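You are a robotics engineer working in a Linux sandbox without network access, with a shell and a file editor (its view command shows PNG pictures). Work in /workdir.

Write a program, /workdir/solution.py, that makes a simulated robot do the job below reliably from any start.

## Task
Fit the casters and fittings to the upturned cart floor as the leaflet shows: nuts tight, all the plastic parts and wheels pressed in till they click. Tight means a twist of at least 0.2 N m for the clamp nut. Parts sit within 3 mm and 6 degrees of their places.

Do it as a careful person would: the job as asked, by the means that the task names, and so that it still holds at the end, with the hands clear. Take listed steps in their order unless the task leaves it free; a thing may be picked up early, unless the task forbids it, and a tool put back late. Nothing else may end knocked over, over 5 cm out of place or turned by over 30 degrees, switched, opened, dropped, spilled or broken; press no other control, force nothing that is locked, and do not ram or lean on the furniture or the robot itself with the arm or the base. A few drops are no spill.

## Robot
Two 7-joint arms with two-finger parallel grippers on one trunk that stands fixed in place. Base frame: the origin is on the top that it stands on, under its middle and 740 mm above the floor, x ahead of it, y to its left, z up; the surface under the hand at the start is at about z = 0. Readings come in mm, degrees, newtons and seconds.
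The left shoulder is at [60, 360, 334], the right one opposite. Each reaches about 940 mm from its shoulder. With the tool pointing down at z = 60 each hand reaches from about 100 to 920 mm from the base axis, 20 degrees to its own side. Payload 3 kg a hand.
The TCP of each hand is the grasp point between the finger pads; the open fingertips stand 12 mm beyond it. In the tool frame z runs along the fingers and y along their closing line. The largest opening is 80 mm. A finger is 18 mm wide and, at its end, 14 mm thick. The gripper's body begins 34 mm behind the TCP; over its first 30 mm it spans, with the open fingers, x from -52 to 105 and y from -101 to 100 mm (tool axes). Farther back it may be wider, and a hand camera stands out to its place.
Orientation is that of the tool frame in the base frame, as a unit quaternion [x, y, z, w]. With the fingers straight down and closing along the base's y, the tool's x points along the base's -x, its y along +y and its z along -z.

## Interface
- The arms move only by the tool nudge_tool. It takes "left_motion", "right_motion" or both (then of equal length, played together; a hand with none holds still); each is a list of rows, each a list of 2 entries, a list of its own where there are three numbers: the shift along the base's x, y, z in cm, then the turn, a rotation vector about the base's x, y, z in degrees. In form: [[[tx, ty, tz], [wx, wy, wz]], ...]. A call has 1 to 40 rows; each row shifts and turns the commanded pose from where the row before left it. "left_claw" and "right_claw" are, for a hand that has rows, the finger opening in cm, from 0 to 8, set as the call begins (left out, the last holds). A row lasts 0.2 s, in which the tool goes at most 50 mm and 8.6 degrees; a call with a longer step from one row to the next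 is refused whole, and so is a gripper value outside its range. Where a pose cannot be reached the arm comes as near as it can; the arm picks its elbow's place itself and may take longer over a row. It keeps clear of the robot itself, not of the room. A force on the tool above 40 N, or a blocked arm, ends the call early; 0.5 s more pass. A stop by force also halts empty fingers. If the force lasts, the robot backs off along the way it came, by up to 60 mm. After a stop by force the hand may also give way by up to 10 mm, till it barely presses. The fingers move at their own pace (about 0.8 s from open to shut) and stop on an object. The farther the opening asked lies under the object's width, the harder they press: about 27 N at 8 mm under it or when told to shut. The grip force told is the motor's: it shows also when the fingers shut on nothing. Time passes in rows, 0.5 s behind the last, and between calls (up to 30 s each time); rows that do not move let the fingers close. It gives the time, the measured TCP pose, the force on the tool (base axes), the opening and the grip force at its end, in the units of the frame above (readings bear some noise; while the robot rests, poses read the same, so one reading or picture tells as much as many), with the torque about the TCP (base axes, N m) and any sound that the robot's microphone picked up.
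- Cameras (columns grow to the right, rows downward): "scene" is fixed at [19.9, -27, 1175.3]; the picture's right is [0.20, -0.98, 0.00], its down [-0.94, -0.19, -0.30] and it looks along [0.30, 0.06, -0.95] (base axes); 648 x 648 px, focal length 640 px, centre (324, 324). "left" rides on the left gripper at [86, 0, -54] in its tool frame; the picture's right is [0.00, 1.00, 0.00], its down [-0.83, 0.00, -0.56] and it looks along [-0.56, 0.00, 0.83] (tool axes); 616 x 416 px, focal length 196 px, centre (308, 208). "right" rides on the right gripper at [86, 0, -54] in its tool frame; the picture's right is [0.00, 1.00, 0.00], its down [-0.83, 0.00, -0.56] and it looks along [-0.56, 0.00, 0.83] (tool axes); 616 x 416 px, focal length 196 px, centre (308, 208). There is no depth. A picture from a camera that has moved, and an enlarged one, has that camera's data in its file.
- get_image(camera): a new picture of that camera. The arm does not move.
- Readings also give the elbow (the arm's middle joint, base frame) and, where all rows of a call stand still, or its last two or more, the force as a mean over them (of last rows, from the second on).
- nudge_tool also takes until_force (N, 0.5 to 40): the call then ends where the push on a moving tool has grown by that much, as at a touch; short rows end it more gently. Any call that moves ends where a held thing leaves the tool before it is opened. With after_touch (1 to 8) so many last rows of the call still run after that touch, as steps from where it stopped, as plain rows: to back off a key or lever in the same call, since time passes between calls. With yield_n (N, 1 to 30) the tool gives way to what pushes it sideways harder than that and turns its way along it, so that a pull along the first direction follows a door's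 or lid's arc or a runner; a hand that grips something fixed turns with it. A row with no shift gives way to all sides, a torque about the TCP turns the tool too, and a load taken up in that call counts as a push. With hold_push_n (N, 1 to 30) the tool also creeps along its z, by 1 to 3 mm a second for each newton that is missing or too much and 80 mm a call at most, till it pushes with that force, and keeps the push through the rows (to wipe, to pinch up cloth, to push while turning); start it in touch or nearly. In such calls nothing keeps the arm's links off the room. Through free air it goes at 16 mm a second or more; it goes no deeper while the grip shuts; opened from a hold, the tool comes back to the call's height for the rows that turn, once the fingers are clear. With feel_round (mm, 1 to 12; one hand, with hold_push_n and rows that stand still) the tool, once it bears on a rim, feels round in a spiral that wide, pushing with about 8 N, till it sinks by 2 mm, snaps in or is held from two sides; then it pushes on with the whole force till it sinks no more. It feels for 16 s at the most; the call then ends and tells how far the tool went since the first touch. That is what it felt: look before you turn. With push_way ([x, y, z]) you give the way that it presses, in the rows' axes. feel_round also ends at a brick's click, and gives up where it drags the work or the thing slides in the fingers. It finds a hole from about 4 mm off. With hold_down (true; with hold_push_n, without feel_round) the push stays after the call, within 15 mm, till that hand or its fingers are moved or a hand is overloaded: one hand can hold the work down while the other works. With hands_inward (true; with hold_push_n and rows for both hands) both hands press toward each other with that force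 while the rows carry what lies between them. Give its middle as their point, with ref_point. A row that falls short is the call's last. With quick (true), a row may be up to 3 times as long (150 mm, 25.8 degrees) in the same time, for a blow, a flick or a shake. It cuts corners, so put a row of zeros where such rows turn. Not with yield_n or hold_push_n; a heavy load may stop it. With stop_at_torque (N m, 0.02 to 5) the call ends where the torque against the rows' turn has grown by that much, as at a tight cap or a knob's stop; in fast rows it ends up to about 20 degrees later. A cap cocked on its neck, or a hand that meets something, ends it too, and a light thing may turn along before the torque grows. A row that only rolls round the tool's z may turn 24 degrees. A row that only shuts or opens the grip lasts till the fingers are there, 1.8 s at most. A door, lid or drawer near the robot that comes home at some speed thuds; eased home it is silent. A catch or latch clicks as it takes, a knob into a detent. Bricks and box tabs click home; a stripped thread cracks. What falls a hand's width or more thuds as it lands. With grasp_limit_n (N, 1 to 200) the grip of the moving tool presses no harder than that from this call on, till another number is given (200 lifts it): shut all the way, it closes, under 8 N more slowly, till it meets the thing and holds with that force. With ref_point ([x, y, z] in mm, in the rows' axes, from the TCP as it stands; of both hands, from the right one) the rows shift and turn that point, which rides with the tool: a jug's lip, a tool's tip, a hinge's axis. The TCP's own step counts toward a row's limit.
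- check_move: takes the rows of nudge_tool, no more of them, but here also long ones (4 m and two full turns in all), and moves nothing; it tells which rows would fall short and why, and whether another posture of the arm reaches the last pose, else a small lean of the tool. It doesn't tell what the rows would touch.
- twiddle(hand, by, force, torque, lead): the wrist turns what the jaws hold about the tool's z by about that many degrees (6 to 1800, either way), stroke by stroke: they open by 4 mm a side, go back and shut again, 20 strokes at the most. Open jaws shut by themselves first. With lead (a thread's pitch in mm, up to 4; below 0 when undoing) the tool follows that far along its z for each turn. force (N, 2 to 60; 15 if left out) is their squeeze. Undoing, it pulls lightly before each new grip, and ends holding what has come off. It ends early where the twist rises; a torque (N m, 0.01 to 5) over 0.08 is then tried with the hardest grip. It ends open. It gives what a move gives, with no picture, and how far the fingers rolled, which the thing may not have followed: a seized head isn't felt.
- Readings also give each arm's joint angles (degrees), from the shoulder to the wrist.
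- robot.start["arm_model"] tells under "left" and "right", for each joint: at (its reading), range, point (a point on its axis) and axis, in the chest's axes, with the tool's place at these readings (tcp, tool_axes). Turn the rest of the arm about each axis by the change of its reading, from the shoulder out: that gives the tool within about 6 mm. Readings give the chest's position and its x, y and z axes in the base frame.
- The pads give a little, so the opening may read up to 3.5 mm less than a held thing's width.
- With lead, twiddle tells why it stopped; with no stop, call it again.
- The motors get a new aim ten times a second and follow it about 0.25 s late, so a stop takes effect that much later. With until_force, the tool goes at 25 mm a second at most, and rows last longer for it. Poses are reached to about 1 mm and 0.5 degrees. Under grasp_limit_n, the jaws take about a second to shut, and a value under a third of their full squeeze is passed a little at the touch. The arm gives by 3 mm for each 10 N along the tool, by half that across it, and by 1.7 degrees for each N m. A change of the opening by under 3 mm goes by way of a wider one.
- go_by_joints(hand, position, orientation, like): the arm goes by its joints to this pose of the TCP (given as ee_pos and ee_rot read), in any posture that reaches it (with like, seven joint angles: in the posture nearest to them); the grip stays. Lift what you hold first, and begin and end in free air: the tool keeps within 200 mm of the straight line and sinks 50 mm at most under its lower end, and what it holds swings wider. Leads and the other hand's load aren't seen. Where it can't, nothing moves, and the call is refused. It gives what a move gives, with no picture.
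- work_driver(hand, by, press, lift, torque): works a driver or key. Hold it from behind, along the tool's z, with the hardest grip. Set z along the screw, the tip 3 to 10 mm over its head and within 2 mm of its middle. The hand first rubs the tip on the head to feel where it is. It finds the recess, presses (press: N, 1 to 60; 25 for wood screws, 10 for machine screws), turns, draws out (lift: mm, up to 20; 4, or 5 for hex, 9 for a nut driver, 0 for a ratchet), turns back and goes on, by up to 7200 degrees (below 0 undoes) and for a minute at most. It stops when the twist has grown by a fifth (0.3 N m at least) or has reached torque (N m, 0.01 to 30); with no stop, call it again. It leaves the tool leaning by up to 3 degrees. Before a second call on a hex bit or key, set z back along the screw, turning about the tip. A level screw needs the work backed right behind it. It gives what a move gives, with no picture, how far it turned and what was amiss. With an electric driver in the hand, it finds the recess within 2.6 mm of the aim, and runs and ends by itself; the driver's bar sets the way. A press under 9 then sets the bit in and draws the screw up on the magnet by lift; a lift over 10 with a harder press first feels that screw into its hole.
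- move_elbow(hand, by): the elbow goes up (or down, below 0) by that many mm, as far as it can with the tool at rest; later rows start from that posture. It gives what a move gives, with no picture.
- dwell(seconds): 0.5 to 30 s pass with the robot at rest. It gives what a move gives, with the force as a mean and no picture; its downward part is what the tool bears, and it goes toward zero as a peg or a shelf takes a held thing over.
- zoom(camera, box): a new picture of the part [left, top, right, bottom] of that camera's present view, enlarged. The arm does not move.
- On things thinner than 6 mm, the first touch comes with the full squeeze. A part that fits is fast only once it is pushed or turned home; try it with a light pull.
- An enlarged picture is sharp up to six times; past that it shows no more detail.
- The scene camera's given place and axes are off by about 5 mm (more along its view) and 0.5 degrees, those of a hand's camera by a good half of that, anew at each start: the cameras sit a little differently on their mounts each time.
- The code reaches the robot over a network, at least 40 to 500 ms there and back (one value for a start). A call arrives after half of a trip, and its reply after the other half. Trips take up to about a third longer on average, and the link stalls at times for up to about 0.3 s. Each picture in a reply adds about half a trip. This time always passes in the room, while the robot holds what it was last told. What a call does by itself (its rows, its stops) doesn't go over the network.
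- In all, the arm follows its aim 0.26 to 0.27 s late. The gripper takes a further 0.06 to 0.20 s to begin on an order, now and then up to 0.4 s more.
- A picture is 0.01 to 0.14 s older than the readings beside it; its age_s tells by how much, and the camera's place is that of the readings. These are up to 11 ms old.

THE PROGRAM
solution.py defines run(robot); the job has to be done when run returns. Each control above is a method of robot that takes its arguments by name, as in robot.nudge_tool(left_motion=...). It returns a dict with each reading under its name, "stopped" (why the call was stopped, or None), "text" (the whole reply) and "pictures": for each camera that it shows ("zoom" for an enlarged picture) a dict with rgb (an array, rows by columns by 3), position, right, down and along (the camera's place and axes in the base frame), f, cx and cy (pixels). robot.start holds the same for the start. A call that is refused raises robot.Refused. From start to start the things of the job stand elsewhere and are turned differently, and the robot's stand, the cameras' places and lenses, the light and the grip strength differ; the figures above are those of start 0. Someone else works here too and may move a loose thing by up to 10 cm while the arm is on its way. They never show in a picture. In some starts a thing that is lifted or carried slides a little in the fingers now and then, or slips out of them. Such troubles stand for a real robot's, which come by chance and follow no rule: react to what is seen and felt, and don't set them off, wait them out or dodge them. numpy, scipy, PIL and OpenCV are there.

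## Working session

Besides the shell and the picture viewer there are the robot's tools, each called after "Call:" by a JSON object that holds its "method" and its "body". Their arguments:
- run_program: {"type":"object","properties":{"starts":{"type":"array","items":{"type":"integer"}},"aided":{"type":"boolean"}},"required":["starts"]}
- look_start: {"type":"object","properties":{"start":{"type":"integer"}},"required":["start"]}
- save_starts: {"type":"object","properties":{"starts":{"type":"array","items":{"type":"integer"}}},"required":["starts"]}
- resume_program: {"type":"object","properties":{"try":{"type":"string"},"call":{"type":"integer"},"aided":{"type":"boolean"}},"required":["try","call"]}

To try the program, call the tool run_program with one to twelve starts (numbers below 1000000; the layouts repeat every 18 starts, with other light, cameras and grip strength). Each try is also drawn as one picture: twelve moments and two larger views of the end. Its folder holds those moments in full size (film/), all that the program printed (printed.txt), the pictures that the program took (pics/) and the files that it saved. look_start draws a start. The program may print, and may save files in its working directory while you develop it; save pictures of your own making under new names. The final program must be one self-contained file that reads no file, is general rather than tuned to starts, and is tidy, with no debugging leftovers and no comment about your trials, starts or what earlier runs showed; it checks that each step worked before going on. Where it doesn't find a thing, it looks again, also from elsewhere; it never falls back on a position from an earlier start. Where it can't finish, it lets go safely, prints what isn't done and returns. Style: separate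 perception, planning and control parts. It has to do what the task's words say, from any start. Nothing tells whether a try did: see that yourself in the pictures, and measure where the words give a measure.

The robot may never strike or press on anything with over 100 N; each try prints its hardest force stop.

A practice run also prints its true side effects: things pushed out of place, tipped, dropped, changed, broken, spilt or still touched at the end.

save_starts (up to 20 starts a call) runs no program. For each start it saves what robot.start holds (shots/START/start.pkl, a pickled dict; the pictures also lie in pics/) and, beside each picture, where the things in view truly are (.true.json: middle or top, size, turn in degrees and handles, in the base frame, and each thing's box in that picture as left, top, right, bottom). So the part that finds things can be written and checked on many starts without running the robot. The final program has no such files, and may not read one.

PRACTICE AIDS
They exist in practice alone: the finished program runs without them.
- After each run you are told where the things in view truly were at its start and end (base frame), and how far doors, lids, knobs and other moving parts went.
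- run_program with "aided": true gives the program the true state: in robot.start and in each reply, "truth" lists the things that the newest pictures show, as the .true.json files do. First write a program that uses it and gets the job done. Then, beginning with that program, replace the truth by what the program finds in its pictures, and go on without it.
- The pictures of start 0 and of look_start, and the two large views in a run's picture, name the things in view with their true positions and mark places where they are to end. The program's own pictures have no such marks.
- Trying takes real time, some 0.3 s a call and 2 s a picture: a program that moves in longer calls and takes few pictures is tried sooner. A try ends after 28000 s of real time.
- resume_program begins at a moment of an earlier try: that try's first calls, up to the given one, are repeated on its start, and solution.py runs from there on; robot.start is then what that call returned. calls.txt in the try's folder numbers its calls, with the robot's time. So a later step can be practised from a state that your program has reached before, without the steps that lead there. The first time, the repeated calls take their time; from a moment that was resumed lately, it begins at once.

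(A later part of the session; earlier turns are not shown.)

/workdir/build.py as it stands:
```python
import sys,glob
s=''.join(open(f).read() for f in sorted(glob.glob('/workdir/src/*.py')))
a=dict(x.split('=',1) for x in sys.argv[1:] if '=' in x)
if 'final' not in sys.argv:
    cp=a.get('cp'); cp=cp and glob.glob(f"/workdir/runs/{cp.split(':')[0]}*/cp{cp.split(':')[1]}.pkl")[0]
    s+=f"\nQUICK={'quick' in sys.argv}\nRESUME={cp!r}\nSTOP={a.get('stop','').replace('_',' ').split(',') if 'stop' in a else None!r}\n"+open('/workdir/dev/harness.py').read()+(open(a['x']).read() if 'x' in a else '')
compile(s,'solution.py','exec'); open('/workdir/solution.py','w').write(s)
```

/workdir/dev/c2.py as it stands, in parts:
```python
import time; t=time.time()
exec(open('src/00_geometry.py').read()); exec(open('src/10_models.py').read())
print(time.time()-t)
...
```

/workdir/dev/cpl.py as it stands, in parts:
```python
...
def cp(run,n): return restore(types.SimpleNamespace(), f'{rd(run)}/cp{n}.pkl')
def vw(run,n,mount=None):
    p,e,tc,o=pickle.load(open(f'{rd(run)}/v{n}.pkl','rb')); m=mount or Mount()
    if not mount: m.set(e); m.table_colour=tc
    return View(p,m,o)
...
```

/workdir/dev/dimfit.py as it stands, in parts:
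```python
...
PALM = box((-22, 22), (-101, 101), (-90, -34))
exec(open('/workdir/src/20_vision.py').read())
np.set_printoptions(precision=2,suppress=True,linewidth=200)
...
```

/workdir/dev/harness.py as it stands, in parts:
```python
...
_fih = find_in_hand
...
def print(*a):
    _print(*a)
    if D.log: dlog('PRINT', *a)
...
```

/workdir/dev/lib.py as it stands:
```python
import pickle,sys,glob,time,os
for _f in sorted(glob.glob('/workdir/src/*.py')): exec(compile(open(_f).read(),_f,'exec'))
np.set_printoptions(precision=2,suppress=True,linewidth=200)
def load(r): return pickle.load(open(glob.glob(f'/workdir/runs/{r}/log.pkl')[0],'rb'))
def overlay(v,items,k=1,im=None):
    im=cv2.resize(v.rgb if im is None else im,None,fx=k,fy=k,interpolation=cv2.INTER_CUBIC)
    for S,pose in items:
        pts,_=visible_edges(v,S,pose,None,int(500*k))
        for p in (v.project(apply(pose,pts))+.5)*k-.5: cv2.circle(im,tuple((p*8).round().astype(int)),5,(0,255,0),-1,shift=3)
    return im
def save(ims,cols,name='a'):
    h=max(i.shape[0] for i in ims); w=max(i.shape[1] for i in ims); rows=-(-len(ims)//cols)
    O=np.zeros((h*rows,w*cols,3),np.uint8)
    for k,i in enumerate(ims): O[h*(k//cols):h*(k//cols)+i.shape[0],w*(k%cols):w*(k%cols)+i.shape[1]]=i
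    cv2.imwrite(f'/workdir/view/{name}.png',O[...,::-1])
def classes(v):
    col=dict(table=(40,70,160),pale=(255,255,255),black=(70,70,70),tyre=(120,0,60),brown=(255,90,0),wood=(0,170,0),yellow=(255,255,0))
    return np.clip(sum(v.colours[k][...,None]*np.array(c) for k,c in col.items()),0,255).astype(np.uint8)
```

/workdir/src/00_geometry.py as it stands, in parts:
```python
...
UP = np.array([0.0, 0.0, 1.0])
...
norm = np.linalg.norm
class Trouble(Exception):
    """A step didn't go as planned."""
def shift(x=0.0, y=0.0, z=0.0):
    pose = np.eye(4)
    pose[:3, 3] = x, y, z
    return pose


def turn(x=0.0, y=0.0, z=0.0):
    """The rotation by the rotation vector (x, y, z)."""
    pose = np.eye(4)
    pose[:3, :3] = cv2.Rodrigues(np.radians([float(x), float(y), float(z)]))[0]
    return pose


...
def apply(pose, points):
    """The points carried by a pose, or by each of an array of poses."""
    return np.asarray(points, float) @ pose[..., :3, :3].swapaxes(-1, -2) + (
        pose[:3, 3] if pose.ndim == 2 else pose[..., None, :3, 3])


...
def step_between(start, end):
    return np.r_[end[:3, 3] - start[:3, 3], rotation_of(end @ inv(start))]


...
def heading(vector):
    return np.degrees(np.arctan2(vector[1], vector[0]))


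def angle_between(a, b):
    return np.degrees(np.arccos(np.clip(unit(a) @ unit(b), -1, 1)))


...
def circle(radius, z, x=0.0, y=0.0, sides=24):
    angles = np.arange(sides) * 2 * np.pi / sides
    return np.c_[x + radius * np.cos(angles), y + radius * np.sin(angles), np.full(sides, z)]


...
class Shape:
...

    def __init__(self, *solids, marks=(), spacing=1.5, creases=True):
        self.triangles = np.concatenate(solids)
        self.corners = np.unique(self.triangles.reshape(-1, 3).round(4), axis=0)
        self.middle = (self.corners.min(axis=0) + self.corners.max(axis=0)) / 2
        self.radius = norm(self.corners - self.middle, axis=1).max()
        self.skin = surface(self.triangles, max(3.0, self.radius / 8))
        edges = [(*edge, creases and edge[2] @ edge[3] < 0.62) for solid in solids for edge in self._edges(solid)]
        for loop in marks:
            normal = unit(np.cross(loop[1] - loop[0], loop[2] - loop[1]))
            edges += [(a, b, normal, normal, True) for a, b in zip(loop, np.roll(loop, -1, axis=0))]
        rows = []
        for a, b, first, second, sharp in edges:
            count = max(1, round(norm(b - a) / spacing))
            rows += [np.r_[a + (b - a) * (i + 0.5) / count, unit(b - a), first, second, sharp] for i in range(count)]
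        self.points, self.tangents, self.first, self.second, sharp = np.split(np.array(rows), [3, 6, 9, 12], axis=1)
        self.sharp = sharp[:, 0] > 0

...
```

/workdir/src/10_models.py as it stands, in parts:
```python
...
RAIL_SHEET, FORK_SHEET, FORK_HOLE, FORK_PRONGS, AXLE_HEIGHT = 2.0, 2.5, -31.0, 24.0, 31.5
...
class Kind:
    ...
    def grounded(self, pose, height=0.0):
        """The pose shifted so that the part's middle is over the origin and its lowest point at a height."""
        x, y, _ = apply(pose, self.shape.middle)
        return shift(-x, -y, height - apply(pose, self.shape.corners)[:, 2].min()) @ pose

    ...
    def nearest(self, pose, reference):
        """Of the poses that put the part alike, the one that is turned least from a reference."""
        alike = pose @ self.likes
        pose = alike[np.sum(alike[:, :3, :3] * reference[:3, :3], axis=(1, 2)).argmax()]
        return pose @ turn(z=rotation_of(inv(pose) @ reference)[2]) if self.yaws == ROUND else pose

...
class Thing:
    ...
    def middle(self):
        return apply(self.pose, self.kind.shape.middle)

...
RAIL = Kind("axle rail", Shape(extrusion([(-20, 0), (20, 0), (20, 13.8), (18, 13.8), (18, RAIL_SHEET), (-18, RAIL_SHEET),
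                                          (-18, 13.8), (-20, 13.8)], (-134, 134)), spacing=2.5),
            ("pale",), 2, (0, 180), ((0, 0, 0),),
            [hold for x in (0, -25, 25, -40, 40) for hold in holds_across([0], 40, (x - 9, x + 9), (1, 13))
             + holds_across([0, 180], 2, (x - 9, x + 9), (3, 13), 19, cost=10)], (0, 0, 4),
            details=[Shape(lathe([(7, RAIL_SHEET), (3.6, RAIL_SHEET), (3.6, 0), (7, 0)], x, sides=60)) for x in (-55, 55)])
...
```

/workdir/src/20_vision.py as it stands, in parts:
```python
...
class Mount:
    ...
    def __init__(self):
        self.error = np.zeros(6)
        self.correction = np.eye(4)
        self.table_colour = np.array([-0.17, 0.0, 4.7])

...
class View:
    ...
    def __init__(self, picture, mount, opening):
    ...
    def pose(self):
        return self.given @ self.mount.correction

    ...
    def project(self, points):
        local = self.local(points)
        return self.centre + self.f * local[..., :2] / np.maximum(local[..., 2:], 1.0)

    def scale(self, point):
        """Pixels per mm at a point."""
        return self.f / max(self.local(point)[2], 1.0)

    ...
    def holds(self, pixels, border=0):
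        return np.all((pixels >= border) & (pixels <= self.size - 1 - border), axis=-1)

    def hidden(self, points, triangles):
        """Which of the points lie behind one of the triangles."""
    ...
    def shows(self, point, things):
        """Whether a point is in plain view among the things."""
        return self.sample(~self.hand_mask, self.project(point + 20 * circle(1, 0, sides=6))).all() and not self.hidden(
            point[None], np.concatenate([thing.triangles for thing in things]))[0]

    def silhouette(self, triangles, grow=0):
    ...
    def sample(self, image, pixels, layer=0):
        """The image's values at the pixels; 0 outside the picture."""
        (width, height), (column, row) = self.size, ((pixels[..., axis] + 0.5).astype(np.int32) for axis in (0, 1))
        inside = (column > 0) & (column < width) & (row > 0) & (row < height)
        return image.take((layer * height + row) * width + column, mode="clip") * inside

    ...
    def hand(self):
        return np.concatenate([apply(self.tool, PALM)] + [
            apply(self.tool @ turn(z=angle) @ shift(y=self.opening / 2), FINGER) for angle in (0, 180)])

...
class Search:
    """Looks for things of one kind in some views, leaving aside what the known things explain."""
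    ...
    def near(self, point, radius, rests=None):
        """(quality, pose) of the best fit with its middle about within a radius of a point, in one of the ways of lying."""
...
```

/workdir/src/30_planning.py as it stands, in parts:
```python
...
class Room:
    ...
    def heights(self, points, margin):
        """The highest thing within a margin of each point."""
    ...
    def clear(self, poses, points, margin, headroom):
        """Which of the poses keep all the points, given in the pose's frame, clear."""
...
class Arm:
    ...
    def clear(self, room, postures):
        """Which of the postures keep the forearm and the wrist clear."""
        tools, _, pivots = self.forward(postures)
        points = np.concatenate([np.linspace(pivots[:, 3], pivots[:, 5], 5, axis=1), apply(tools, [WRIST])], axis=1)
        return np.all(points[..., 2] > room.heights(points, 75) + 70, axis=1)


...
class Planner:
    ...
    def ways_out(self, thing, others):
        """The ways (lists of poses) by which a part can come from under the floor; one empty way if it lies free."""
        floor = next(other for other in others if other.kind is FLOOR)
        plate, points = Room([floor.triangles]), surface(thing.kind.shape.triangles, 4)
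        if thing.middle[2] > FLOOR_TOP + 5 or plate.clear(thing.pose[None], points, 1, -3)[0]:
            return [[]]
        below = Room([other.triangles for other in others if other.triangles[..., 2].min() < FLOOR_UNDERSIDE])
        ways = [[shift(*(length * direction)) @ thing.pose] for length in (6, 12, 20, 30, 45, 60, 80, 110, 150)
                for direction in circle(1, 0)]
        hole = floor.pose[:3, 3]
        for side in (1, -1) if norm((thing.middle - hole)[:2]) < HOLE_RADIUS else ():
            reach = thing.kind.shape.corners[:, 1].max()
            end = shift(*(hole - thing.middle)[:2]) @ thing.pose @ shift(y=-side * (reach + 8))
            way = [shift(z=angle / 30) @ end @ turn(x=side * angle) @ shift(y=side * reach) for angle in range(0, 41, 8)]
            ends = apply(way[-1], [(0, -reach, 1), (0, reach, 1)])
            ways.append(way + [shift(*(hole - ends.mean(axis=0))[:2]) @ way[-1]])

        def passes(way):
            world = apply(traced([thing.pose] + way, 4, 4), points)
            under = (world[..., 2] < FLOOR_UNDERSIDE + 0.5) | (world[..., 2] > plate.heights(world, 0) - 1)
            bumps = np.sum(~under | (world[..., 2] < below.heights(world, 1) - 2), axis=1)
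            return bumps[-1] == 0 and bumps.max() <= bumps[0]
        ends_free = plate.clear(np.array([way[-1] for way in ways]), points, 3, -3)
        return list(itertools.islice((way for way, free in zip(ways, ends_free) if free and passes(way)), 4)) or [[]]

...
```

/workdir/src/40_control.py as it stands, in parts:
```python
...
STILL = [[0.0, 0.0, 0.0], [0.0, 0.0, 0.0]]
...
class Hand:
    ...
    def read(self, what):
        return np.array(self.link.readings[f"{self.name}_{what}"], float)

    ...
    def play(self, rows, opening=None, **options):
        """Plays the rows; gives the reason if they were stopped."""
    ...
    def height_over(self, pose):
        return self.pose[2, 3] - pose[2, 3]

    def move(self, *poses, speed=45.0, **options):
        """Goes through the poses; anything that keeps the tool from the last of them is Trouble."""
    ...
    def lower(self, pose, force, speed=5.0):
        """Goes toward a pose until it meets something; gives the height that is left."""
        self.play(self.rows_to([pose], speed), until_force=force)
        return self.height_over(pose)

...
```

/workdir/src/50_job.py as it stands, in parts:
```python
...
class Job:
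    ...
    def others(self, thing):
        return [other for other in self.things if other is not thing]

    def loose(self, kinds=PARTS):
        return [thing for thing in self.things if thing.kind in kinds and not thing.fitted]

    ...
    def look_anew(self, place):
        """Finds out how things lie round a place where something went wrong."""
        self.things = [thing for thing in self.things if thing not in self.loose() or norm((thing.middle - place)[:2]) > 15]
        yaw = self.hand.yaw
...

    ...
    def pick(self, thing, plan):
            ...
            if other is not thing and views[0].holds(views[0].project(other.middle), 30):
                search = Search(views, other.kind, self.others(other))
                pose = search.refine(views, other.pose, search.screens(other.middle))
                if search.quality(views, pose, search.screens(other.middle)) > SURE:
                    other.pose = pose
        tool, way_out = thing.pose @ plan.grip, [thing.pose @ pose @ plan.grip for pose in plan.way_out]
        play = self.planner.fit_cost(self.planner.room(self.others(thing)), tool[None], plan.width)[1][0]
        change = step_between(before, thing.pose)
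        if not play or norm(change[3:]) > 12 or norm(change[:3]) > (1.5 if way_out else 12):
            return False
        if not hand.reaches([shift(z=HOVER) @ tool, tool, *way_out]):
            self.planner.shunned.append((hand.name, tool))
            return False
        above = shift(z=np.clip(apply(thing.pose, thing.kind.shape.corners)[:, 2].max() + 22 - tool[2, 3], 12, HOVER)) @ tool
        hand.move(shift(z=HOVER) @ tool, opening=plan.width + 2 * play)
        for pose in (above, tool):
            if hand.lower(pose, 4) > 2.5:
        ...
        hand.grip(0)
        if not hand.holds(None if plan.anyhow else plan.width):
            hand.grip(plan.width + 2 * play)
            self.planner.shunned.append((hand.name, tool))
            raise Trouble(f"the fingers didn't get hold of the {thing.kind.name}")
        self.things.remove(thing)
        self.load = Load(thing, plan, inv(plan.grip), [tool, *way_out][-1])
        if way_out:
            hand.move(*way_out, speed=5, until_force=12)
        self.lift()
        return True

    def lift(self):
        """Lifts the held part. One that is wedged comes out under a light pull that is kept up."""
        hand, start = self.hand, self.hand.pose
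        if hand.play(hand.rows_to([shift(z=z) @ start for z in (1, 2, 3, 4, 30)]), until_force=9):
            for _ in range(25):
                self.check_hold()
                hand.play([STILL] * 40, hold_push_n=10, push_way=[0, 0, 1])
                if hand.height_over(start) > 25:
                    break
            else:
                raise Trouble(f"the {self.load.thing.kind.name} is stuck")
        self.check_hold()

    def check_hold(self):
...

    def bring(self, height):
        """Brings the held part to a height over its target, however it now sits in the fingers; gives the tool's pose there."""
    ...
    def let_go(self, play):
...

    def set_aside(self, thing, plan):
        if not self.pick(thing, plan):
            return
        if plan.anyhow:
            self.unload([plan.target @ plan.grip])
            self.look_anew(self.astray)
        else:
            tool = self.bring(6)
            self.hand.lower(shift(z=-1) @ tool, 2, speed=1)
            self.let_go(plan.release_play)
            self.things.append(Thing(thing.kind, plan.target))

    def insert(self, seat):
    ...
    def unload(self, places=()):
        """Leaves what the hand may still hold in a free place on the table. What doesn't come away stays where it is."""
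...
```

View /workdir/view/a.png

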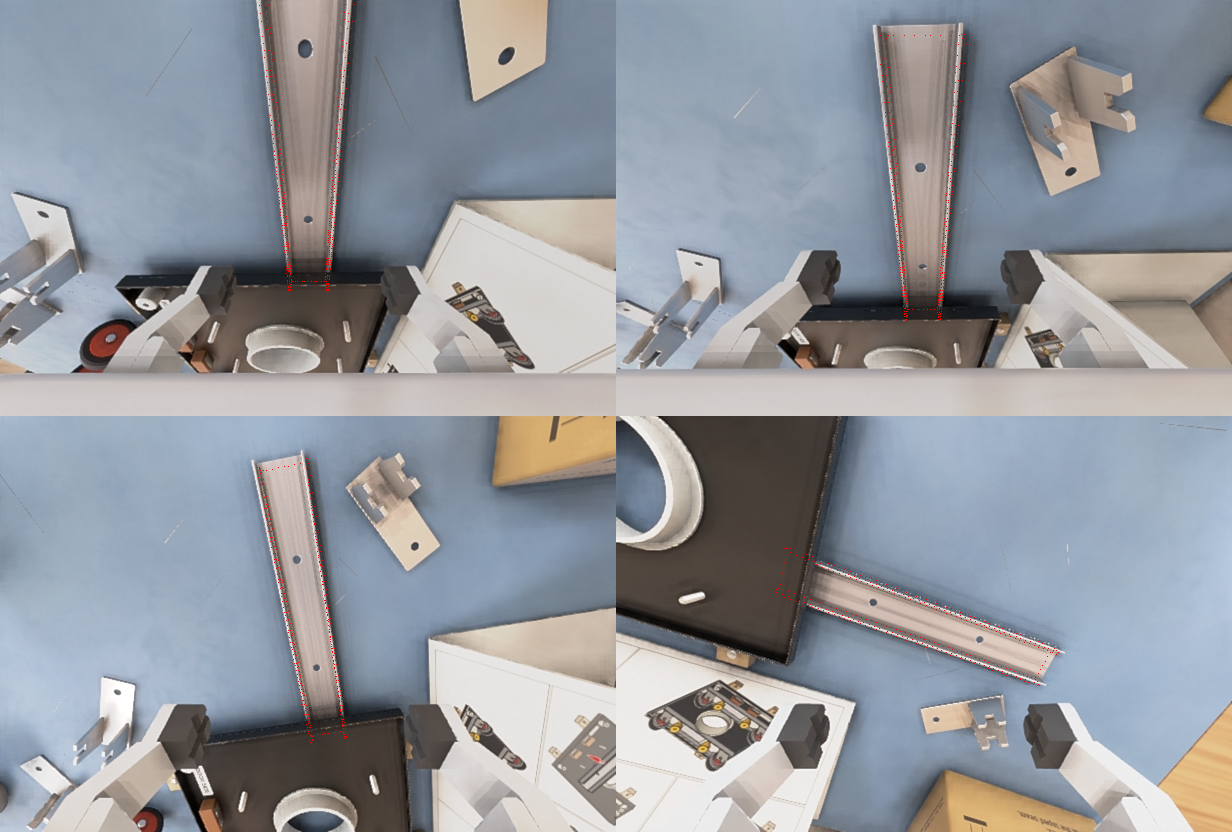

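```bash
cd /workdir && cp -r src src_bak_0500 && python - <<'E'
def sub(p,a,b):
    s=open(p).read(); assert s.count(a)==1,(p,a,s.count(a)); open(p,'w').write(s.replace(a,b))
g,m,v,pl,c,j=['src/'+x for x in ('00_geometry.py','10_models.py','20_vision.py','30_planning.py','40_control.py','50_job.py')]
sub(g,"def __init__(self, *solids, marks=(), spacing=1.5, creases=True):","def __init__(self, *solids, marks=(), spacing=1.5, most=200, creases=True):")
sub(g,"count = max(1, round(norm(b - a) / spacing))\n            rows","count = np.clip(round(norm(b - a) / spacing), 1, most)\n            rows")
sub(m,"(-134, 134)), spacing=2.5),","(-134, 134)), spacing=1.2, most=45),")
sub(v,'''        """Whether a point is in plain view among the things."""
        return self.sample(~self.hand_mask, self.project(point + 20 * circle(1, 0, sides=6))).all() and not self.hidden(
            point[None], np.concatenate([thing.triangles for thing in things]))[0]
''','''        """Whether a point is in plain view among the things, and neither far off nor seen at a low angle."""
        return (self.scale(point) > 0.45 and angle_between(self.pose[:3, 3] - point, UP) < 48
                and self.sample(~self.hand_mask, self.project(point + circle(20, 0, sides=6))).all()
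                and not self.hidden(point[None], np.concatenate([thing.triangles for thing in things]))[0])
''')
sub(pl,'''        ways = [[shift(*(length * direction)) @ thing.pose] for length in (6, 12, 20, 30, 45, 60, 80, 110, 150)
                for direction in circle(1, 0)]
''','''        world = apply(thing.pose, points)
        away = heading(thing.middle - world[plate.heights(world, 1) > 0].mean(axis=0))
        ways = [[shift(*apply(turn(z=away + angle), (length, 0, 0))) @ thing.pose]
                for length in (6, 12, 20, 30, 45, 60, 80, 110, 150) for angle in sorted(range(-180, 180, 15), key=abs)]
''')
sub(pl,"ends_free = plate.clear(np.array([way[-1] for way in ways]), points, 3, -3)","ends_free = plate.clear(np.array([way[-1] for way in ways]), points, max(3, round(thing.kind.shape.radius / 14)), -3)")
sub(c,'''re.split(r"[.;:]\\s", stopped)[0]''','''re.split(r"[.;]\\s", stopped)[0]''')
sub(j,"norm(change[:3]) > (1.5 if way_out else 12):","norm(change[:3]) > (max(1.5, thing.kind.shape.radius / 25) if way_out else 12):")
sub(j,"hand.move(*way_out, speed=5, until_force=12)","hand.move(*way_out, speed=5, until_force=20)")
sub(j,'''            for _ in range(25):
                self.check_hold()
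                hand.play([STILL] * 40, hold_push_n=10, push_way=[0, 0, 1])
                if hand.height_over(start) > 25:
                    break
            else:
                raise Trouble(f"the {self.load.thing.kind.name} is stuck")
        self.check_hold()
''','''            heights = []
            while hand.holds() and hand.height_over(start) < 25:
                hand.play([STILL] * 40, hold_push_n=10, push_way=[0, 0, 1])
                heights.append(hand.height_over(start))
                if len(heights) > 3 and heights[-1] < heights[-4] + 0.7:
                    raise Trouble(f"the {self.load.thing.kind.name} is stuck")
        self.check_hold()
''')
sub(j,'''            self.unload([plan.target @ plan.grip])
            self.look_anew(self.astray)
        else:
            tool = self.bring(6)
            self.hand.lower(shift(z=-1) @ tool, 2, speed=1)
            self.let_go(plan.release_play)
            self.things.append(Thing(thing.kind, plan.target))
''','''            self.unload([plan.target @ plan.grip])
        else:
            self.hand.lower(shift(z=-1) @ self.bring(6), 2, speed=1)
            self.let_go(plan.release_play)
        self.look_anew(self.astray)
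''')
E
cat dev/c6.py; ls runs/036*/h*.pkl | wc -l
```

```text
exec(open('dev/lib.py').read())
cv2.setNumThreads(1)
NM={'axle rail':RAIL,'caster fork':FORK,'canister ring':RING,'door catch':CATCH,'pivot bush':BUSH,'clamp nut':NUT,'small wheel':WHEEL}
import json
def truth(s,L):
    T={}
    for c in ('scene','left','right'):
        for t in json.load(open(f'shots/{s}/pics/000_{c}.true.json'))['things']: T[(t['name'],tuple(t['centre']))]=t
    for t in L[-1]: T[(t['name'],tuple(t['centre']))]=t
    return list(T.values())
if __name__=='__main__':
  for s in map(int,sys.argv[1:]):
    L=load(f'00[89]_start{s}'); M={h:Mount() for h in HANDS}; V=[View(p,M[p['cam']],80) for p in L[:-1]]; TR=truth(s,L)
    t=time.time(); region=table_region(V); known=find_station(V,region); out=[]
    fl=[k for k in known if k.kind is FLOOR][0]; F=calibrate(V,fl.pose)
    for k in known:
        if k.kind in FLOOR_PIECES: k.pose=F
    for kind in PARTS:
        f=find_parts(V,known,kind,kind.count,region); known+=[th for _,th in f[:kind.count]]
        o=[]
        for i,(q,th) in enumerate(f):
            d=min([norm(th.middle[:2]-x['centre'][:2]) for x in TR if NM.get(x['name']) is kind],default=999)
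            o.append(('/' if i==kind.count else '')+f"{q*100:.0f}"+('' if i>=kind.count and d>8 else (f"L{kind.lie(th.pose)}" if kind.lie(th.pose) else '')+('' if d<4 or (d>30 and kind is WHEEL and q>.5) else f"?{d:.0f}@{th.middle[0]:.0f},{th.middle[1]:.0f}")))
        out.append(kind.name.split()[-1]+' '+' '.join(o))
    print(s,len(known)-20,' | '.join(out),f'{time.time()-t:.0f}s',flush=True)
    pickle.dump([(k.kind.name,k.pose) for k in known],open(f'dev/stock{s}.pkl','wb'))
    save([overlay(V[i],[(t.kind.shape,t.pose) for t in known if t.kind in PARTS],1.3) for i in (0,1,4,5)],2,f's{s}')
    print('rss',__import__('resource').getrusage(0).ru_maxrss//1024)
72
```

```bash
cd /workdir/dev && export OMP_NUM_THREADS=1 OPENBLAS_NUM_THREADS=1 && cat > t26.py <<'E'
from cpl import *
import cpl
cv2.setNumThreads(1)
for f in sorted(glob.glob('/workdir/runs/0[23]*/h[0-9]*.pkl')):
    name,exp,got=pickle.load(open(f,'rb'))
    if name!='axle rail': continue
    run=f.split('/')[-2]; n=f.split('/h')[-1][:-4]
    q,p=cpl._fih(vw(run,n),RAIL,exp); print(run,n,f'q{q:.2f}',step_between(got,RAIL.nearest(p,got)), step_between(exp,got)[:3])
job=cp('036_start12',764); r=min(job.loose([RAIL]),key=lambda t:t.middle[0])
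for n in (746,752,758,764,770):
    for dy in (-6,0,6):
        Search([vw('036_start12',n)],RAIL,job.others(r)).near(np.array([462,148+dy,7]),9,[RAIL.grounded(r.pose)])
print([step_between(r.pose,w[-1])[:2] for w in job.planner.ways_out(r,job.others(r))])
E
python t26.py > /tmp/o0 2>&1 & (cd /workdir; python dev/c6.py 9 14 15 > /tmp/o1 2>&1); wait; cat /tmp/o0 /tmp/o1
```

```text
023_start0 226 q0.85 [ 0.15 -0.01 -0.07  0.    0.04 -0.  ] [-0.45  0.11  0.5 ]
023_start0 260 q0.81 [-0.03  0.02  0.05  0.   -0.11  0.03] [-0.35 -0.06 -0.37]
023_start5 327 q0.84 [ 0.    0.03  0.   -0.01  0.04 -0.03] [-0.06 -0.03 -0.05]
023_start5 341 q0.82 [-0.01 -0.03  0.01 -0.01  0.02  0.03] [-1.05  0.2  -7.94]
023_start5 352 q0.66 [-0.01  0.02  0.01 -0.    0.02 -0.01] [ 0.22 -0.01 -0.04]
023_start5 366 q0.68 [-0.36  0.08  0.68  0.01  0.64 -0.1 ] [ 0.5  -0.02 -0.61]
023_start5 419 q0.85 [-0.03  0.    0.03 -0.01  0.03 -0.02] [-0.28 -0.05 -0.37]
023_start5 434 q0.81 [-0.06  0.02  0.15 -0.02  0.16  0.  ] [-1.04  0.15 -5.48]
023_start5 449 q0.69 [ 0.24 -0.14 -0.56 -0.01 -0.53  0.09] [0.44 0.04 0.06]
023_start5 459 q0.63 [ 0.02 -0.16 -0.08 -0.   -0.06  0.09] [-0.44  0.15 -0.09]
023_start5 511 q0.84 [-0.    0.01  0.   -0.01  0.02 -0.01] [-0.11  0.01 -0.01]
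023_start5 524 q0.84 [-0.01 -0.02  0.01 -0.    0.02 -0.01] [-0.19  0.04 -0.76]
023_start5 541 q0.84 [-0.   -0.01  0.01 -0.    0.05  0.03] [-0.07  0.   -0.4 ]
023_start5 551 q0.85 [-0.01 -0.01  0.03 -0.    0.04  0.01] [-0.07  0.03 -0.34]
023_start5 591 q0.84 [-0.02 -0.04  0.01  0.01  0.04  0.03] [0.11 0.34 0.28]
023_start5 601 q0.83 [-0.   -0.04 -0.01  0.    0.07  0.03] [-0.24 -0.09 -1.04]
023_start5 614 q0.83 [-0.   -0.    0.01  0.    0.01 -0.  ] [-0.18 -0.09 -0.5 ]
023_start5 625 q0.83 [ 0.01 -0.01 -0.01 -0.    0.01 -0.  ] [ 0.03 -0.08 -0.73]
023_start5 672 q0.83 [-0.01  0.02  0.    0.    0.   -0.03] [-0.18 -0.08 -0.15]
023_start5 683 q0.69 [-0.02  0.15 -0.03 -0.01 -0.06 -0.14] [-0.6  -0.06 -0.84]
036_start12 1040 q0.83 [-0.    0.01 -0.02  0.   -0.03 -0.  ] [-3.92 -0.13  0.22]
036_start12 294 q0.80 [-0.05  0.02  0.08 -0.   -0.07  0.03] [-0.83 -0.06  0.13]
036_start12 926 q0.86 [-0.01 -0.01  0.01  0.    0.07  0.02] [-0.47 -0.04 -0.29]
036_start13 390 q0.71 [-0.    0.02 -0.03  0.    0.02 -0.01] [-0.82 -0.23  0.37]
036_start13 464 q0.80 [ 0.03  0.04 -0.02 -0.02  0.04 -0.01] [-5.58  0.07 -0.24]
036_start17 470 q0.85 [ 0.05 -0.03 -0.02 -0.    0.01  0.02] [-1.02  0.1  -0.36]
036_start4 363 q0.61 [ 1.57 -0.01  2.84  0.   -1.68 -0.  ] [-5.94  0.18 -1.57]
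036_start4 468 q0.82 [0.   0.   0.05 0.01 0.06 0.  ] [-0.73  0.07 -0.05]
036_start7 441 q0.82 [-0.   -0.02  0.02  0.    0.01  0.02] [ 2.89 -0.01  0.35]
= near axle rail q0.64 axle rail@[463.1 147.    6.9]L0 was [462 142   7]
= near axle rail q0.63 axle rail@[463.1 155.1   6.9]L0 was [462 148   7]
= near axle rail q0.63 axle rail@[463.  155.7   6.9]L0 was [462 154   7]
= near axle rail q0.68 axle rail@[461.6 145.7   6.9]L0 was [462 142   7]
= near axle rail q0.68 axle rail@[461.6 145.7   6.9]L0 was [462 148   7]
= near axle rail q0.68 axle rail@[461.6 145.7   6.9]L0 was [462 154   7]
= near axle rail q0.66 axle rail@[463.4 151.    6.9]L0 was [462 142   7]
= near axle rail q0.65 axle rail@[463.3 149.    6.9]L0 was [462 148   7]
= near axle rail q0.58 axle rail@[463.4 153.    6.9]L0 was [462 154   7]
= near axle rail q0.66 axle rail@[461.7 145.8   6.9]L0 was [462 142   7]
= near axle rail q0.66 axle rail@[461.7 145.8   6.9]L0 was [462 148   7]
= near axle rail q0.54 axle rail@[462.6 155.    6.9]L0 was [462 154   7]
= near axle rail q0.66 axle rail@[463.3 151.    6.9]L0 was [462 142   7]
= near axle rail q0.65 axle rail@[463.3 147.    6.9]L0 was [462 148   7]
= near axle rail q0.62 axle rail@[463.4 156.5   6.9]L0 was [462 154   7]
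[array([ 0.6, 45. ]), array([12.23, 43.31]), array([-11.06,  43.62]), array([ 0.8 , 59.99])]
9 9 rail 75 69 | ring 79 | fork 75 62 61 57 | wheel 69 67 65 62 /7 | nut 80 74 65 64 | catch 63 52 /32 | bush 78 66L3 /13 39s
rss 257
14 9 rail 73 67 | ring 79 /7 | fork 71 63 62 59 | wheel 68 66 64 59 /9 | nut 70 65 61 42 | catch 57L2 53 /31 | bush 83 79 /9 42s
rss 289
15 9 rail 69 59 | ring 75 /9 | fork 65 62 62 62 | wheel 70 66 65 65 /10 | nut 85 75 70 60 | catch 58 55L2 /19 | bush 84 71 /19 43s
rss 293
```

```bash
cd /workdir && python - <<'E'
def sub(p,a,b):
    s=open(p).read(); assert s.count(a)==1,(p,a,s.count(a)); open(p,'w').write(s.replace(a,b))
sub('src/10_models.py',"(-134, 134)), spacing=1.2, most=45),","(-134, 134)),\n                               marks=[circle(3.6, RAIL_SHEET + 0.02, x, sides=36) for x in (-55, 55)], spacing=1.2, most=45),")
E
cd dev && export OMP_NUM_THREADS=1 OPENBLAS_NUM_THREADS=1; python t26.py | cut -c1-100; cd ..; ./S 023_start5 300 | head -40
```

```text
023_start0 226 q0.86 [ 0.15 -0.02 -0.06  0.    0.04 -0.  ] [-0.45  0.11  0.5 ]
023_start0 260 q0.84 [-0.13  0.04  0.11 -0.01 -0.05 -0.01] [-0.35 -0.06 -0.37]
023_start5 327 q0.86 [-0.    0.04  0.   -0.01  0.04 -0.02] [-0.06 -0.03 -0.05]
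023_start5 341 q0.84 [ 0.   -0.04 -0.01 -0.01  0.    0.04] [-1.05  0.2  -7.94]
023_start5 352 q0.72 [-1.05 -0.06  0.63 -0.   -0.05  0.09] [ 0.22 -0.01 -0.04]
023_start5 366 q0.73 [-1.45  0.05  1.15 -0.    0.37 -0.  ] [ 0.5  -0.02 -0.61]
023_start5 419 q0.87 [-0.03 -0.    0.03 -0.01  0.02 -0.01] [-0.28 -0.05 -0.37]
023_start5 434 q0.82 [-0.03  0.02  0.11 -0.02  0.1   0.01] [-1.04  0.15 -5.48]
023_start5 449 q0.66 [-0.   -0.14  0.01 -0.    0.03  0.05] [0.44 0.04 0.06]
023_start5 459 q0.64 [ 0.03 -0.2  -0.09 -0.   -0.07  0.09] [-0.44  0.15 -0.09]
023_start5 511 q0.85 [-0.01  0.02  0.01 -0.01  0.02 -0.01] [-0.11  0.01 -0.01]
023_start5 524 q0.85 [-0.01 -0.01  0.   -0.    0.01 -0.01] [-0.19  0.04 -0.76]
023_start5 541 q0.85 [-0.   -0.02  0.01 -0.    0.03  0.03] [-0.07  0.   -0.4 ]
023_start5 551 q0.86 [-0.01 -0.    0.02 -0.    0.02  0.01] [-0.07  0.03 -0.34]
023_start5 591 q0.86 [-0.02 -0.03  0.02  0.    0.04  0.02] [0.11 0.34 0.28]
023_start5 601 q0.85 [ 0.   -0.04 -0.03  0.    0.04  0.02] [-0.24 -0.09 -1.04]
023_start5 614 q0.85 [-0.01 -0.01  0.02  0.    0.02 -0.  ] [-0.18 -0.09 -0.5 ]
023_start5 625 q0.84 [-0.   -0.01 -0.01 -0.    0.02 -0.01] [ 0.03 -0.08 -0.73]
023_start5 672 q0.85 [-0.01  0.02 -0.   -0.   -0.   -0.03] [-0.18 -0.08 -0.15]
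023_start5 683 q0.85 [ 0.21  0.23 -1.27  0.01 -1.17 -0.24] [-0.6  -0.06 -0.84]
036_start12 1040 q0.85 [ 0.03  0.   -0.04  0.   -0.03  0.01] [-3.92 -0.13  0.22]
036_start12 294 q0.82 [ 0.05  0.   -0.01 -0.    0.    0.01] [-0.83 -0.06  0.13]
036_start12 926 q0.87 [-0.01 -0.01 -0.02  0.    0.06  0.02] [-0.47 -0.04 -0.29]
036_start13 390 q0.74 [ 0.04  0.01  0.05  0.01 -0.06 -0.01] [-0.82 -0.23  0.37]
036_start13 464 q0.83 [-0.    0.02  0.01 -0.02  0.03 -0.03] [-5.58  0.07 -0.24]
036_start17 470 q0.86 [ 0.05 -0.02 -0.02  0.    0.    0.02] [-1.02  0.1  -0.36]
036_start4 363 q0.79 [-0.18 -0.03 -0.04  0.01  0.13 -0.01] [-5.94  0.18 -1.57]
036_start4 468 q0.83 [-0.    0.01  0.06  0.01  0.05  0.  ] [-0.73  0.07 -0.05]
036_start7 441 q0.84 [ 0.01 -0.02  0.05  0.   -0.01  0.03] [ 2.89 -0.01  0.35]
= near axle rail q0.62 axle rail@[462.8 145.8   6.9]L0 was [462 142   7]
= near axle rail q0.62 axle rail@[462.8 145.8   6.9]L0 was [462 148   7]
= near axle rail q0.62 axle rail@[462.8 145.8   6.9]L0 was [462 154   7]
= near axle rail q0.70 axle rail@[461.6 145.8   6.9]L0 was [462 142   7]
= near axle rail q0.70 axle rail@[461.6 145.8   6.9]L0 was [462 148   7]
= near axle rail q0.70 axle rail@[461.6 145.8   6.9]L0 was [462 154   7]
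= near axle rail q0.61 axle rail@[463.2 145.9   6.9]L0 was [462 142   7]
= near axle rail q0.61 axle rail@[463.2 145.9   6.9]L0 was [462 148   7]
= near axle rail q0.61 axle rail@[463.2 145.9   6.9]L0 was [462 154   7]
= near axle rail q0.69 axle rail@[461.7 145.8   6.9]L0 was [462 142   7]
= near axle rail q0.69 axle rail@[461.7 145.8   6.9]L0 was [462 148   7]
= near axle rail q0.69 axle rail@[461.7 145.8   6.9]L0 was [462 154   7]
= near axle rail q0.62 axle rail@[463.1 145.5   6.9]L0 was [462 142   7]
= near axle rail q0.63 axle rail@[463.  145.7   6.9]L0 was [462 148   7]
= near axle rail q0.63 axle rail@[463.  145.7   6.9]L0 was [462 154   7]
[array([ 0.6, 45. ]), array([12.23, 43.31]), array([-11.06,  43.62]), array([ 0.8 , 59.99])]
[377 t802] ! fit TROUBLE the rail doesnt go into its seat
[389 t823] = find_parts [.],.,rail,1,. -> [[0.79,rail@[401 341 6]L0]]
[389 t823] = find_parts [.],.,ring,0,. -> []
[389 t823] = find_parts [.],.,fork,4,. -> [[0.65,fork@[305 462 19]L0],[0.63,fork@[267 345 19]L0],[0.55,fork@[238 202 19]L0],[0.21,fork@[5
[394 t847] = find_parts [.,.],.,wheel,0,. -> []
[394 t847] = find_parts [.,.],.,nut,0,. -> []
[394 t847] = find_parts [.,.],.,catch,0,. -> []
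[394 t847] = find_parts [.,.],.,bush,0,. -> []
[470 t975] ! fit TROUBLE the rail doesnt go into its seat
[484 t1003] = find_parts [.],.,rail,1,. -> [[0.78,rail@[453 289 6]L0]]
[484 t1003] = find_parts [.],.,ring,0,. -> []
[484 t1003] = find_parts [.],.,fork,1,. -> [[0.37,fork@[568 372 19]L0]]
[489 t1023] = find_parts [.,.],.,wheel,0,. -> []
[489 t1023] = find_parts [.,.],.,nut,0,. -> []
[489 t1023] = find_parts [.,.],.,catch,0,. -> []
[489 t1023] = find_parts [.,.],.,bush,0,. -> []
[558 t1174] ! fit TROUBLE the rail doesnt go into its seat
[570 t1196] = find_parts [.],.,rail,1,. -> [[0.81,rail@[394 347 6]L0]]
[570 t1196] = find_parts [.],.,ring,0,. -> []
[570 t1196] = find_parts [.],.,fork,2,. -> [[0.64,fork@[305 462 19]L0],[0.63,fork@[267 345 19]L0]]
[570 t1196] = find_parts [.],.,wheel,0,. -> []
[570 t1196] = find_parts [.],.,nut,0,. -> []
[570 t1196] = find_parts [.],.,catch,0,. -> []
[570 t1196] = find_parts [.],.,bush,0,. -> []
[633 t1323] ! fit TROUBLE the rail doesnt go into its seat
[646 t1344] = find_parts [.],.,rail,1,. -> [[0.79,rail@[451 291 6]L0]]
[646 t1344] = find_parts [.],.,ring,0,. -> []
[646 t1344] = find_parts [.],.,fork,1,. -> [[0.57,fork@[567 371 19]L0],[0.14,fork@[573 403 18. ]L2]]
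[646 t1344] = find_parts [.],.,wheel,0,. -> []
[646 t1344] = find_parts [.],.,nut,0,. -> []
[646 t1344] = find_parts [.],.,catch,0,. -> []
[646 t1344] = find_parts [.],.,bush,0,. -> []
[691 t1448] > press rail
[697 t1455] ! fit TROUBLE the rail is not home in its seat
[698 t1457] > press rail
[709 t1468] = find_parts [.],.,rail,2,. -> [[0.70,rail@[498. 38 23]L0],[0.52,rail@[544 142. 6]L0],[0.33,rail@[533 65 23]L0]]
[709 t1468] = find_parts [.],.,ring,0,. -> []
[709 t1468] = find_parts [.],.,fork,0,. -> []
[709 t1468] = find_parts [.],.,wheel,0,. -> []
[709 t1468] = find_parts [.],.,nut,0,. -> []
```

```bash
cd /workdir && W=175 ./L 023_start5 300 377 | sed 's/ {stops.*//'
```

```text
[300 t662] = near axle rail q0.51 axle rail@[526.3 112.9 6.9]L0 was [519.6 113.8 23.9]
[300 t662] CP axle rail [502.2 45.78 17. ]
[300 t662] > fit axle rail@[399.7 353.7 6.9]L0,<right c30 w40 p6.0,3.5 o0 to(502.1,5.8,41.4 y89.9 p0.0)>,(502.2,45.8,17.0 y89.9 p180.0)
[302 t673] l 24 [-201.2 620.5 244.3] {claw: 8.0} (290.6,701.6,341.2 y55.0 p0.3) F [0.4, 0.3, 0.2] M [0.0, 0.03, 0.02] w 80.0 
[306 t682] r 39 [ 110.17 1014.34 -264.6 ] {claw: 8.0} (399.7,314.5,77.7 y87.7 p0.3) F [-0.1, 0.8, 1.2] M [-0.03, 0.02, 0.03] w 79.7 
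[307 t683] r 1 [0. 0. 0.] (399.8,314.2,77.6 y87.6 p0.2) F [-0.1, -0.8, 0.8] M [-0.02, 0.0, 0.02] w 79.7 
[308 t683] = near axle rail q0.70 axle rail@[398.6 354.3 6.9]L0 was [399.7 353.7 6.9]
[310 t685] r 1 [-3.2 0.13 -1.2 ] {claw: 5.2} (394.9,314.2,76.5 y87.1 p0.2) F [-1.0, -0.3, -0.3] M [-0.04, 0.02, 0.04] w 52.0 
[311 t687] r 9 [ 1.7 0.13 -40.7 ] {uf: 4} (396.4,314.0,33.8 y87.1 p0.2) F [1.3, -0.3, 0.5] M [-0.02, -0.01, -0.02] w 52.0 
[312 t688] r 2 [0. 0. 2.] (395.9,314.8,35.9 y87.1 p0.2) F [-0.3, 0.1, 0.3] M [-0.01, 0.02, -0.01] w 52.0 
[313 t689] r 2 [1. 0. 0.] (397.3,313.9,35.6 y87.1 p0.2) F [0.0, 0.4, 0.2] M [-0.03, -0.01, -0.01] w 52.0 
[314 t690] r 2 [-1. 0. 0.] (396.2,313.6,36.5 y87.1 p0.2) F [-0.6, 0.5, 0.4] M [-0.02, 0.02, -0.03] w 52.0 
[315 t692] r 2 [ 0. 1. -1.] (396.9,315.2,35.6 y87.1 p0.2) F [-0.5, 0.5, 0.0] M [0.03, -0.03, 0.03] w 52.0 
[316 t692] r 2 [ 0. -1. 0.] (397.1,314.3,34.8 y87.1 p0.2) F [-0.2, -0.6, 0.8] M [-0.03, 0.0, 0.01] w 52.0 
[317 t694] r 4 [ -0.5 0.03 -18.4 ] {uf: 4} (397.5,313.5,16.4 y87.1 p-0.3) F [-0.7, 0.2, 0.2] M [0.01, 0.01, 0.0] w 52.0 
[318 t695] r 2 [-1. 1. 0.] (396.0,314.4,16.3 y87.1 p-0.3) F [0.5, -0.2, 0.7] M [0.0, 0.01, 0.01] w 52.0 
[319 t697] r 1 [0. 0. 0.] {claw: 0.0} (396.0,314.5,16.4 y87.6 p-0.4) F [-1.0, -0.5, 1.1] M [0.25, -0.01, 0.06] w 39.8 
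[320 t698] r 1 [ 0. 0. 30.] {uf: 12} (397.7,315.7,46.6 y87.6 p-0.2) F [0.6, 0.1, -2.0] M [-0.1, 0.01, -0.01] w 39.8 
[320 t698] > insert (502.2,45.8,17.0 y89.9 p180.0)
[322 t700] r 1 [ 0. 0. 38.4] (396.8,315.8,84.3 y87.6 p-0.4) F [0.7, -0.4, -2.2] M [-0.07, 0.0, 0.01] w 39.8 
[323 t702] r 8 [ 105.32 -310.02 0.7 ] (500.7,0.8,84.4 y89.7 p-0.2) F [0.0, 0.0, -2.8] M [-0.14, -0.03, -0.02] w 39.8 
[324 t703] r 1 [1.42 4.98 0.6 ] (501.5,7.1,85.1 y90.1 p0.3) F [-0.1, 0.1, -2.5] M [-0.11, -0.01, 0.01] w 39.8 
[325 t704] r 1 [ 0.62 -1.32 -18.7 ] (503.1,6.8,67.6 y89.6 p-0.5) F [0.0, -0.2, 0.4] M [0.02, 0.04, 0.03] w 39.8 
[326 t704] r 1 [0. 0. 0.] (502.6,7.0,67.3 y89.6 p-0.5) F [-0.8, -0.5, 0.2] M [0.03, 0.06, -0.01] w 39.8 
[327 t704] = in_hand axle rail q0.83 [-0.05 -0.03 -0.05 0.01 -0.05 0.08]
[328 t707] r 7 [ -1. -1. -10.] (501.6,6.6,58.5 y89.8 p0.1) F [0.0, -1.3, 1.2] M [0.17, 0.06, -0.02] w 39.9 
[329 t708] r 3 [ 0. -1. -2.] (500.8,6.1,57.7 y89.8 p-0.2) F [1.1, 0.5, 2.8] M [0.29, 0.05, -0.03] w 39.8 
[330 t709] r 2 [ 1. 0. -1.] (501.0,5.7,56.3 y89.9 p-0.2) F [0.1, 1.6, 1.9] M [0.28, 0.05, -0.01] w 39.8 
[331 t710] r 2 [1. 0. 0.] (502.2,5.1,55.8 y90.0 p-0.2) F [-0.8, 0.2, 2.2] M [0.27, 0.06, 0.12] w 39.8 
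[332 t711] r 2 [0. 1. 0.] (502.4,6.8,56.0 y89.8 p0.1) F [1.2, -0.1, -0.1] M [0.03, 0.05, 0.03] w 39.8 
[333 t712] r 2 [ 0. -1. 0.] (502.4,6.0,55.4 y89.8 p0.1) F [-0.1, 0.2, 0.7] M [0.12, 0.07, 0.02] w 39.8 
[334 t714] r 8 [ -0.26 -0.26 -14.02] {uf: 3} (503.1,5.2,53.8 y90.0 p-0.2) F [0.7, -0.9, -0.4] M [0.04, 0.05, 0.01] w 39.8 TOUCH 4 ( 
[335 t716] r 8 [0. 0. 0.] {hold_push_n: 4, yield_n: 1} (502.8,5.3,51.6 y90.2 p0.0) F [-0.7, -0.2, 1.8] M [0.19, 0.05, 0.07] w 39.8 
[336 t726] r 2 [0. 0. 0.] {hold_push_n: 5, feel_round: 3} (501.2,3.7,50.2 y88.1 p0.4) F [1.6, 0.4, -1.2] M [0.03, -0.03, -0.01] w 39.8 stopped in row 2 (right hand): it sank a
[337 t727] r 2 [ 0.94 2.04 16.18] {uf: 12} (500.8,6.1,66.2 y90.0 p0.4) F [0.2, 0.3, -3.5] M [-0.1, -0.02, -0.01] w 39.8 
[339 t728] r 1 [ 1.34 -0.36 0.18] (502.7,5.8,65.7 y90.0 p-0.2) F [0.2, -0.9, -2.5] M [-0.11, -0.02, -0.02] w 39.8 
[340 t729] r 1 [0. 0. 0.] (502.7,5.7,65.8 y90.0 p-0.2) F [0.8, -0.4, -2.9] M [-0.12, -0.01, 0.02] w 39.8 
[341 t729] = in_hand axle rail q0.81 [ 0.24 0.2 -7.82 -0. -10.76 -0.27]
[342 t735] r 6 [ 0. 1. -9.] (503.5,5.6,60.6 y89.9 p10.2) F [-0.2, -1.1, 2.9] M [0.32, 0.03, 0.02] w 39.8 
[343 t737] r 4 [-1. 1. -4.] (502.9,6.8,56.3 y89.8 p10.8) F [-0.3, -2.9, 4.5] M [0.21, 0.02, 0.03] w 39.8 
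[344 t738] r 2 [-1. 0. 0.] (502.7,6.9,55.2 y89.8 p10.8) F [-0.9, -1.7, 3.4] M [0.25, 0.06, 0.05] w 39.5 
[345 t739] r 8 [ -0.54 0.08 -14.24] {uf: 3} (502.7,6.9,54.8 y90.0 p10.8) F [0.3, -0.9, 0.7] M [0.04, 0.09, 0.03] w 39.5 TOUCH 3 ( 
[346 t741] r 8 [0. 0. 0.] {hold_push_n: 4, yield_n: 1} (502.5,6.9,54.4 y90.0 p11.0) F [-0.3, -0.5, 0.0] M [0.11, 0.05, 0.0] w 39.5 
[347 t751] r 2 [0. 0. 0.] {hold_push_n: 5, feel_round: 3} (501.2,4.6,51.6 y90.6 p9.7) F [-0.2, 1.4, 0.2] M [0.09, 0.11, 0.04] w 39.5 stopped in row 2 (right hand): it sank and
[348 t752] r 1 [ 0.96 2.38 14.36] {uf: 12} (502.3,7.8,64.3 y89.6 p11.2) F [1.2, 0.8, -1.9] M [-0.07, -0.03, -0.02] w 39.5 
[350 t753] r 1 [-0.14 -0.82 1.66] (502.8,6.6,66.5 y89.5 p10.8) F [0.2, -0.8, -1.6] M [-0.09, 0.0, 0.01] w 39.5 
[351 t754] r 1 [0. 0. 0.] (502.6,7.0,66.6 y89.6 p10.8) F [0.2, -0.9, -2.1] M [-0.15, 0.02, 0.03] w 39.5 
[352 t754] = in_hand axle rail q0.67 [ 0.26 -0.01 -0.04 0.01 -0.27 -0.07]
[353 t756] r 6 [ 0. 0. -10.] (502.3,6.5,56.8 y89.6 p10.8) F [-0.1, -0.9, -0.8] M [-0.06, 0.07, 0.01] w 39.5 
[354 t757] r 2 [ 0. 1. -1.] (501.6,6.7,55.4 y89.5 p10.8) F [0.0, -1.3, -0.4] M [-0.05, 0.06, 0.04] w 39.5 
[355 t759] r 4 [0. 0. 0.] (502.5,6.6,56.9 y89.6 p10.8) F [-0.4, 0.6, -1.5] M [-0.06, 0.09, -0.02] w 39.5 
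[356 t760] r 2 [ 0. 1. -1.] (503.1,6.9,55.9 y89.5 p11.0) F [-1.0, -1.9, 1.1] M [-0.16, 0.09, -0.03] w 39.5 
[357 t761] r 2 [-1. 0. 0.] (503.1,6.9,55.9 y89.5 p11.0) F [-0.3, -2.6, 3.2] M [-0.18, 0.05, 0.06] w 39.5 
[358 t762] r 2 [-1. 0. 0.] (501.9,7.0,55.8 y89.5 p11.0) F [0.8, -4.8, 3.0] M [-0.14, 0.03, 0.02] w 39.5 
[359 t763] r 8 [ 0.19 0.27 -14.74] {uf: 3} (501.4,7.8,56.6 y89.6 p10.9) F [0.4, -0.2, -0.7] M [-0.13, 0.03, 0.03] w 39.5 TOUCH 2 ( 
[360 t765] r 8 [0. 0. 0.] {hold_push_n: 4, yield_n: 1} (500.6,8.3,56.6 y89.5 p10.9) F [-1.7, -0.4, 2.5] M [-0.16, 0.02, 0.01] w 39.5 
[361 t777] r 2 [0. 0. 0.] {hold_push_n: 5, feel_round: 3} (500.9,4.5,51.4 y89.0 p8.4) F [1.3, -0.3, -0.3] M [-0.01, 0.02, -0.03] w 39.5 stopped in row 2 (right hand): it sank 
[362 t778] r 1 [ 1.19 2.77 14.66] {uf: 12} (501.9,7.6,65.7 y89.5 p11.0) F [0.7, 0.2, -1.6] M [-0.06, -0.01, 0.02] w 39.5 
[364 t779] r 1 [ 0.19 -0.33 0.36] (501.8,7.5,65.5 y89.5 p11.2) F [-0.4, 0.9, -1.5] M [-0.07, 0.0, 0.01] w 39.5 
[365 t780] r 1 [0. 0. 0.] (501.9,7.4,65.5 y89.5 p11.2) F [0.2, 0.5, -0.7] M [-0.11, 0.0, 0.02] w 39.5 
[366 t780] = in_hand axle rail q0.71 [ 0.56 -0.02 -0.59 -0.01 -0.51 0.04]
[367 t782] r 6 [ 0. 0. -9.] (502.1,7.7,56.7 y89.5 p11.0) F [-0.3, -1.4, 0.5] M [-0.02, 0.04, 0.02] w 39.5 
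[368 t783] r 2 [ 0. 0. -1.] (502.4,6.7,55.8 y89.6 p11.7) F [-0.3, -0.5, 1.1] M [-0.02, 0.08, 0.01] w 39.5 
[369 t784] r 2 [0. 1. 0.] (502.2,7.1,55.8 y89.6 p11.8) F [0.9, -1.7, -0.4] M [-0.01, 0.05, -0.02] w 39.5 
[370 t785] r 2 [0. 1. 0.] (502.6,8.6,56.1 y89.6 p11.7) F [-0.1, -1.3, 1.0] M [-0.01, 0.05, 0.02] w 39.5 
[371 t786] r 2 [ 0. -1. 0.] (502.7,8.6,56.1 y89.6 p11.7) F [0.2, 0.2, 1.5] M [0.02, 0.05, 0.0] w 39.5 
[372 t788] r 2 [-1. -1. 0.] (501.9,7.1,56.1 y89.4 p11.8) F [0.3, 0.8, 0.4] M [-0.05, 0.06, -0.02] w 39.5 
[373 t789] r 2 [0. 1. 0.] (501.4,7.5,55.9 y89.6 p11.8) F [0.3, -1.4, 0.0] M [-0.02, 0.05, 0.0] w 39.5 
[374 t790] r 8 [ 0.71 0.28 -15.19] {uf: 3} (502.5,8.6,57.1 y89.4 p11.7) F [0.2, -0.1, -0.3] M [-0.01, 0.01, -0.01] w 39.5 TOUCH 2 ( 
[375 t792] r 8 [0. 0. 0.] {hold_push_n: 4, yield_n: 1} (501.5,8.9,56.0 y89.6 p11.7) F [-0.4, -0.6, 2.2] M [-0.01, 0.07, -0.01] w 39.5 
[376 t801] r 2 [0. 0. 0.] {hold_push_n: 5, feel_round: 3} (503.1,5.5,53.7 y90.8 p10.6) F [-0.6, -0.8, 0.9] M [0.05, 0.11, -0.07] w 39.5 stopped in row 2 (right hand): it sank 
[377 t802] r 1 [-0.99 2.28 12.01] {uf: 12} (502.7,7.7,65.1 y89.9 p11.8) F [0.5, -0.4, -1.4] M [-0.08, 0.04, 0.01] w 39.5 
[377 t802] ! insert TROUBLE the axle rail doesnt go into its seat
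[377 t802] ! fit TROUBLE the axle rail doesnt go into its seat
[377 t802] PRINT Trying again: the axle rail doesnt go into its seat.
[377 t802] > recover axle rail,(502.2,45.8,17.0 y89.9 p180.0)
[377 t802] > unload 
```

```bash
cd /workdir && python build.py
```

```text
(no output)
```

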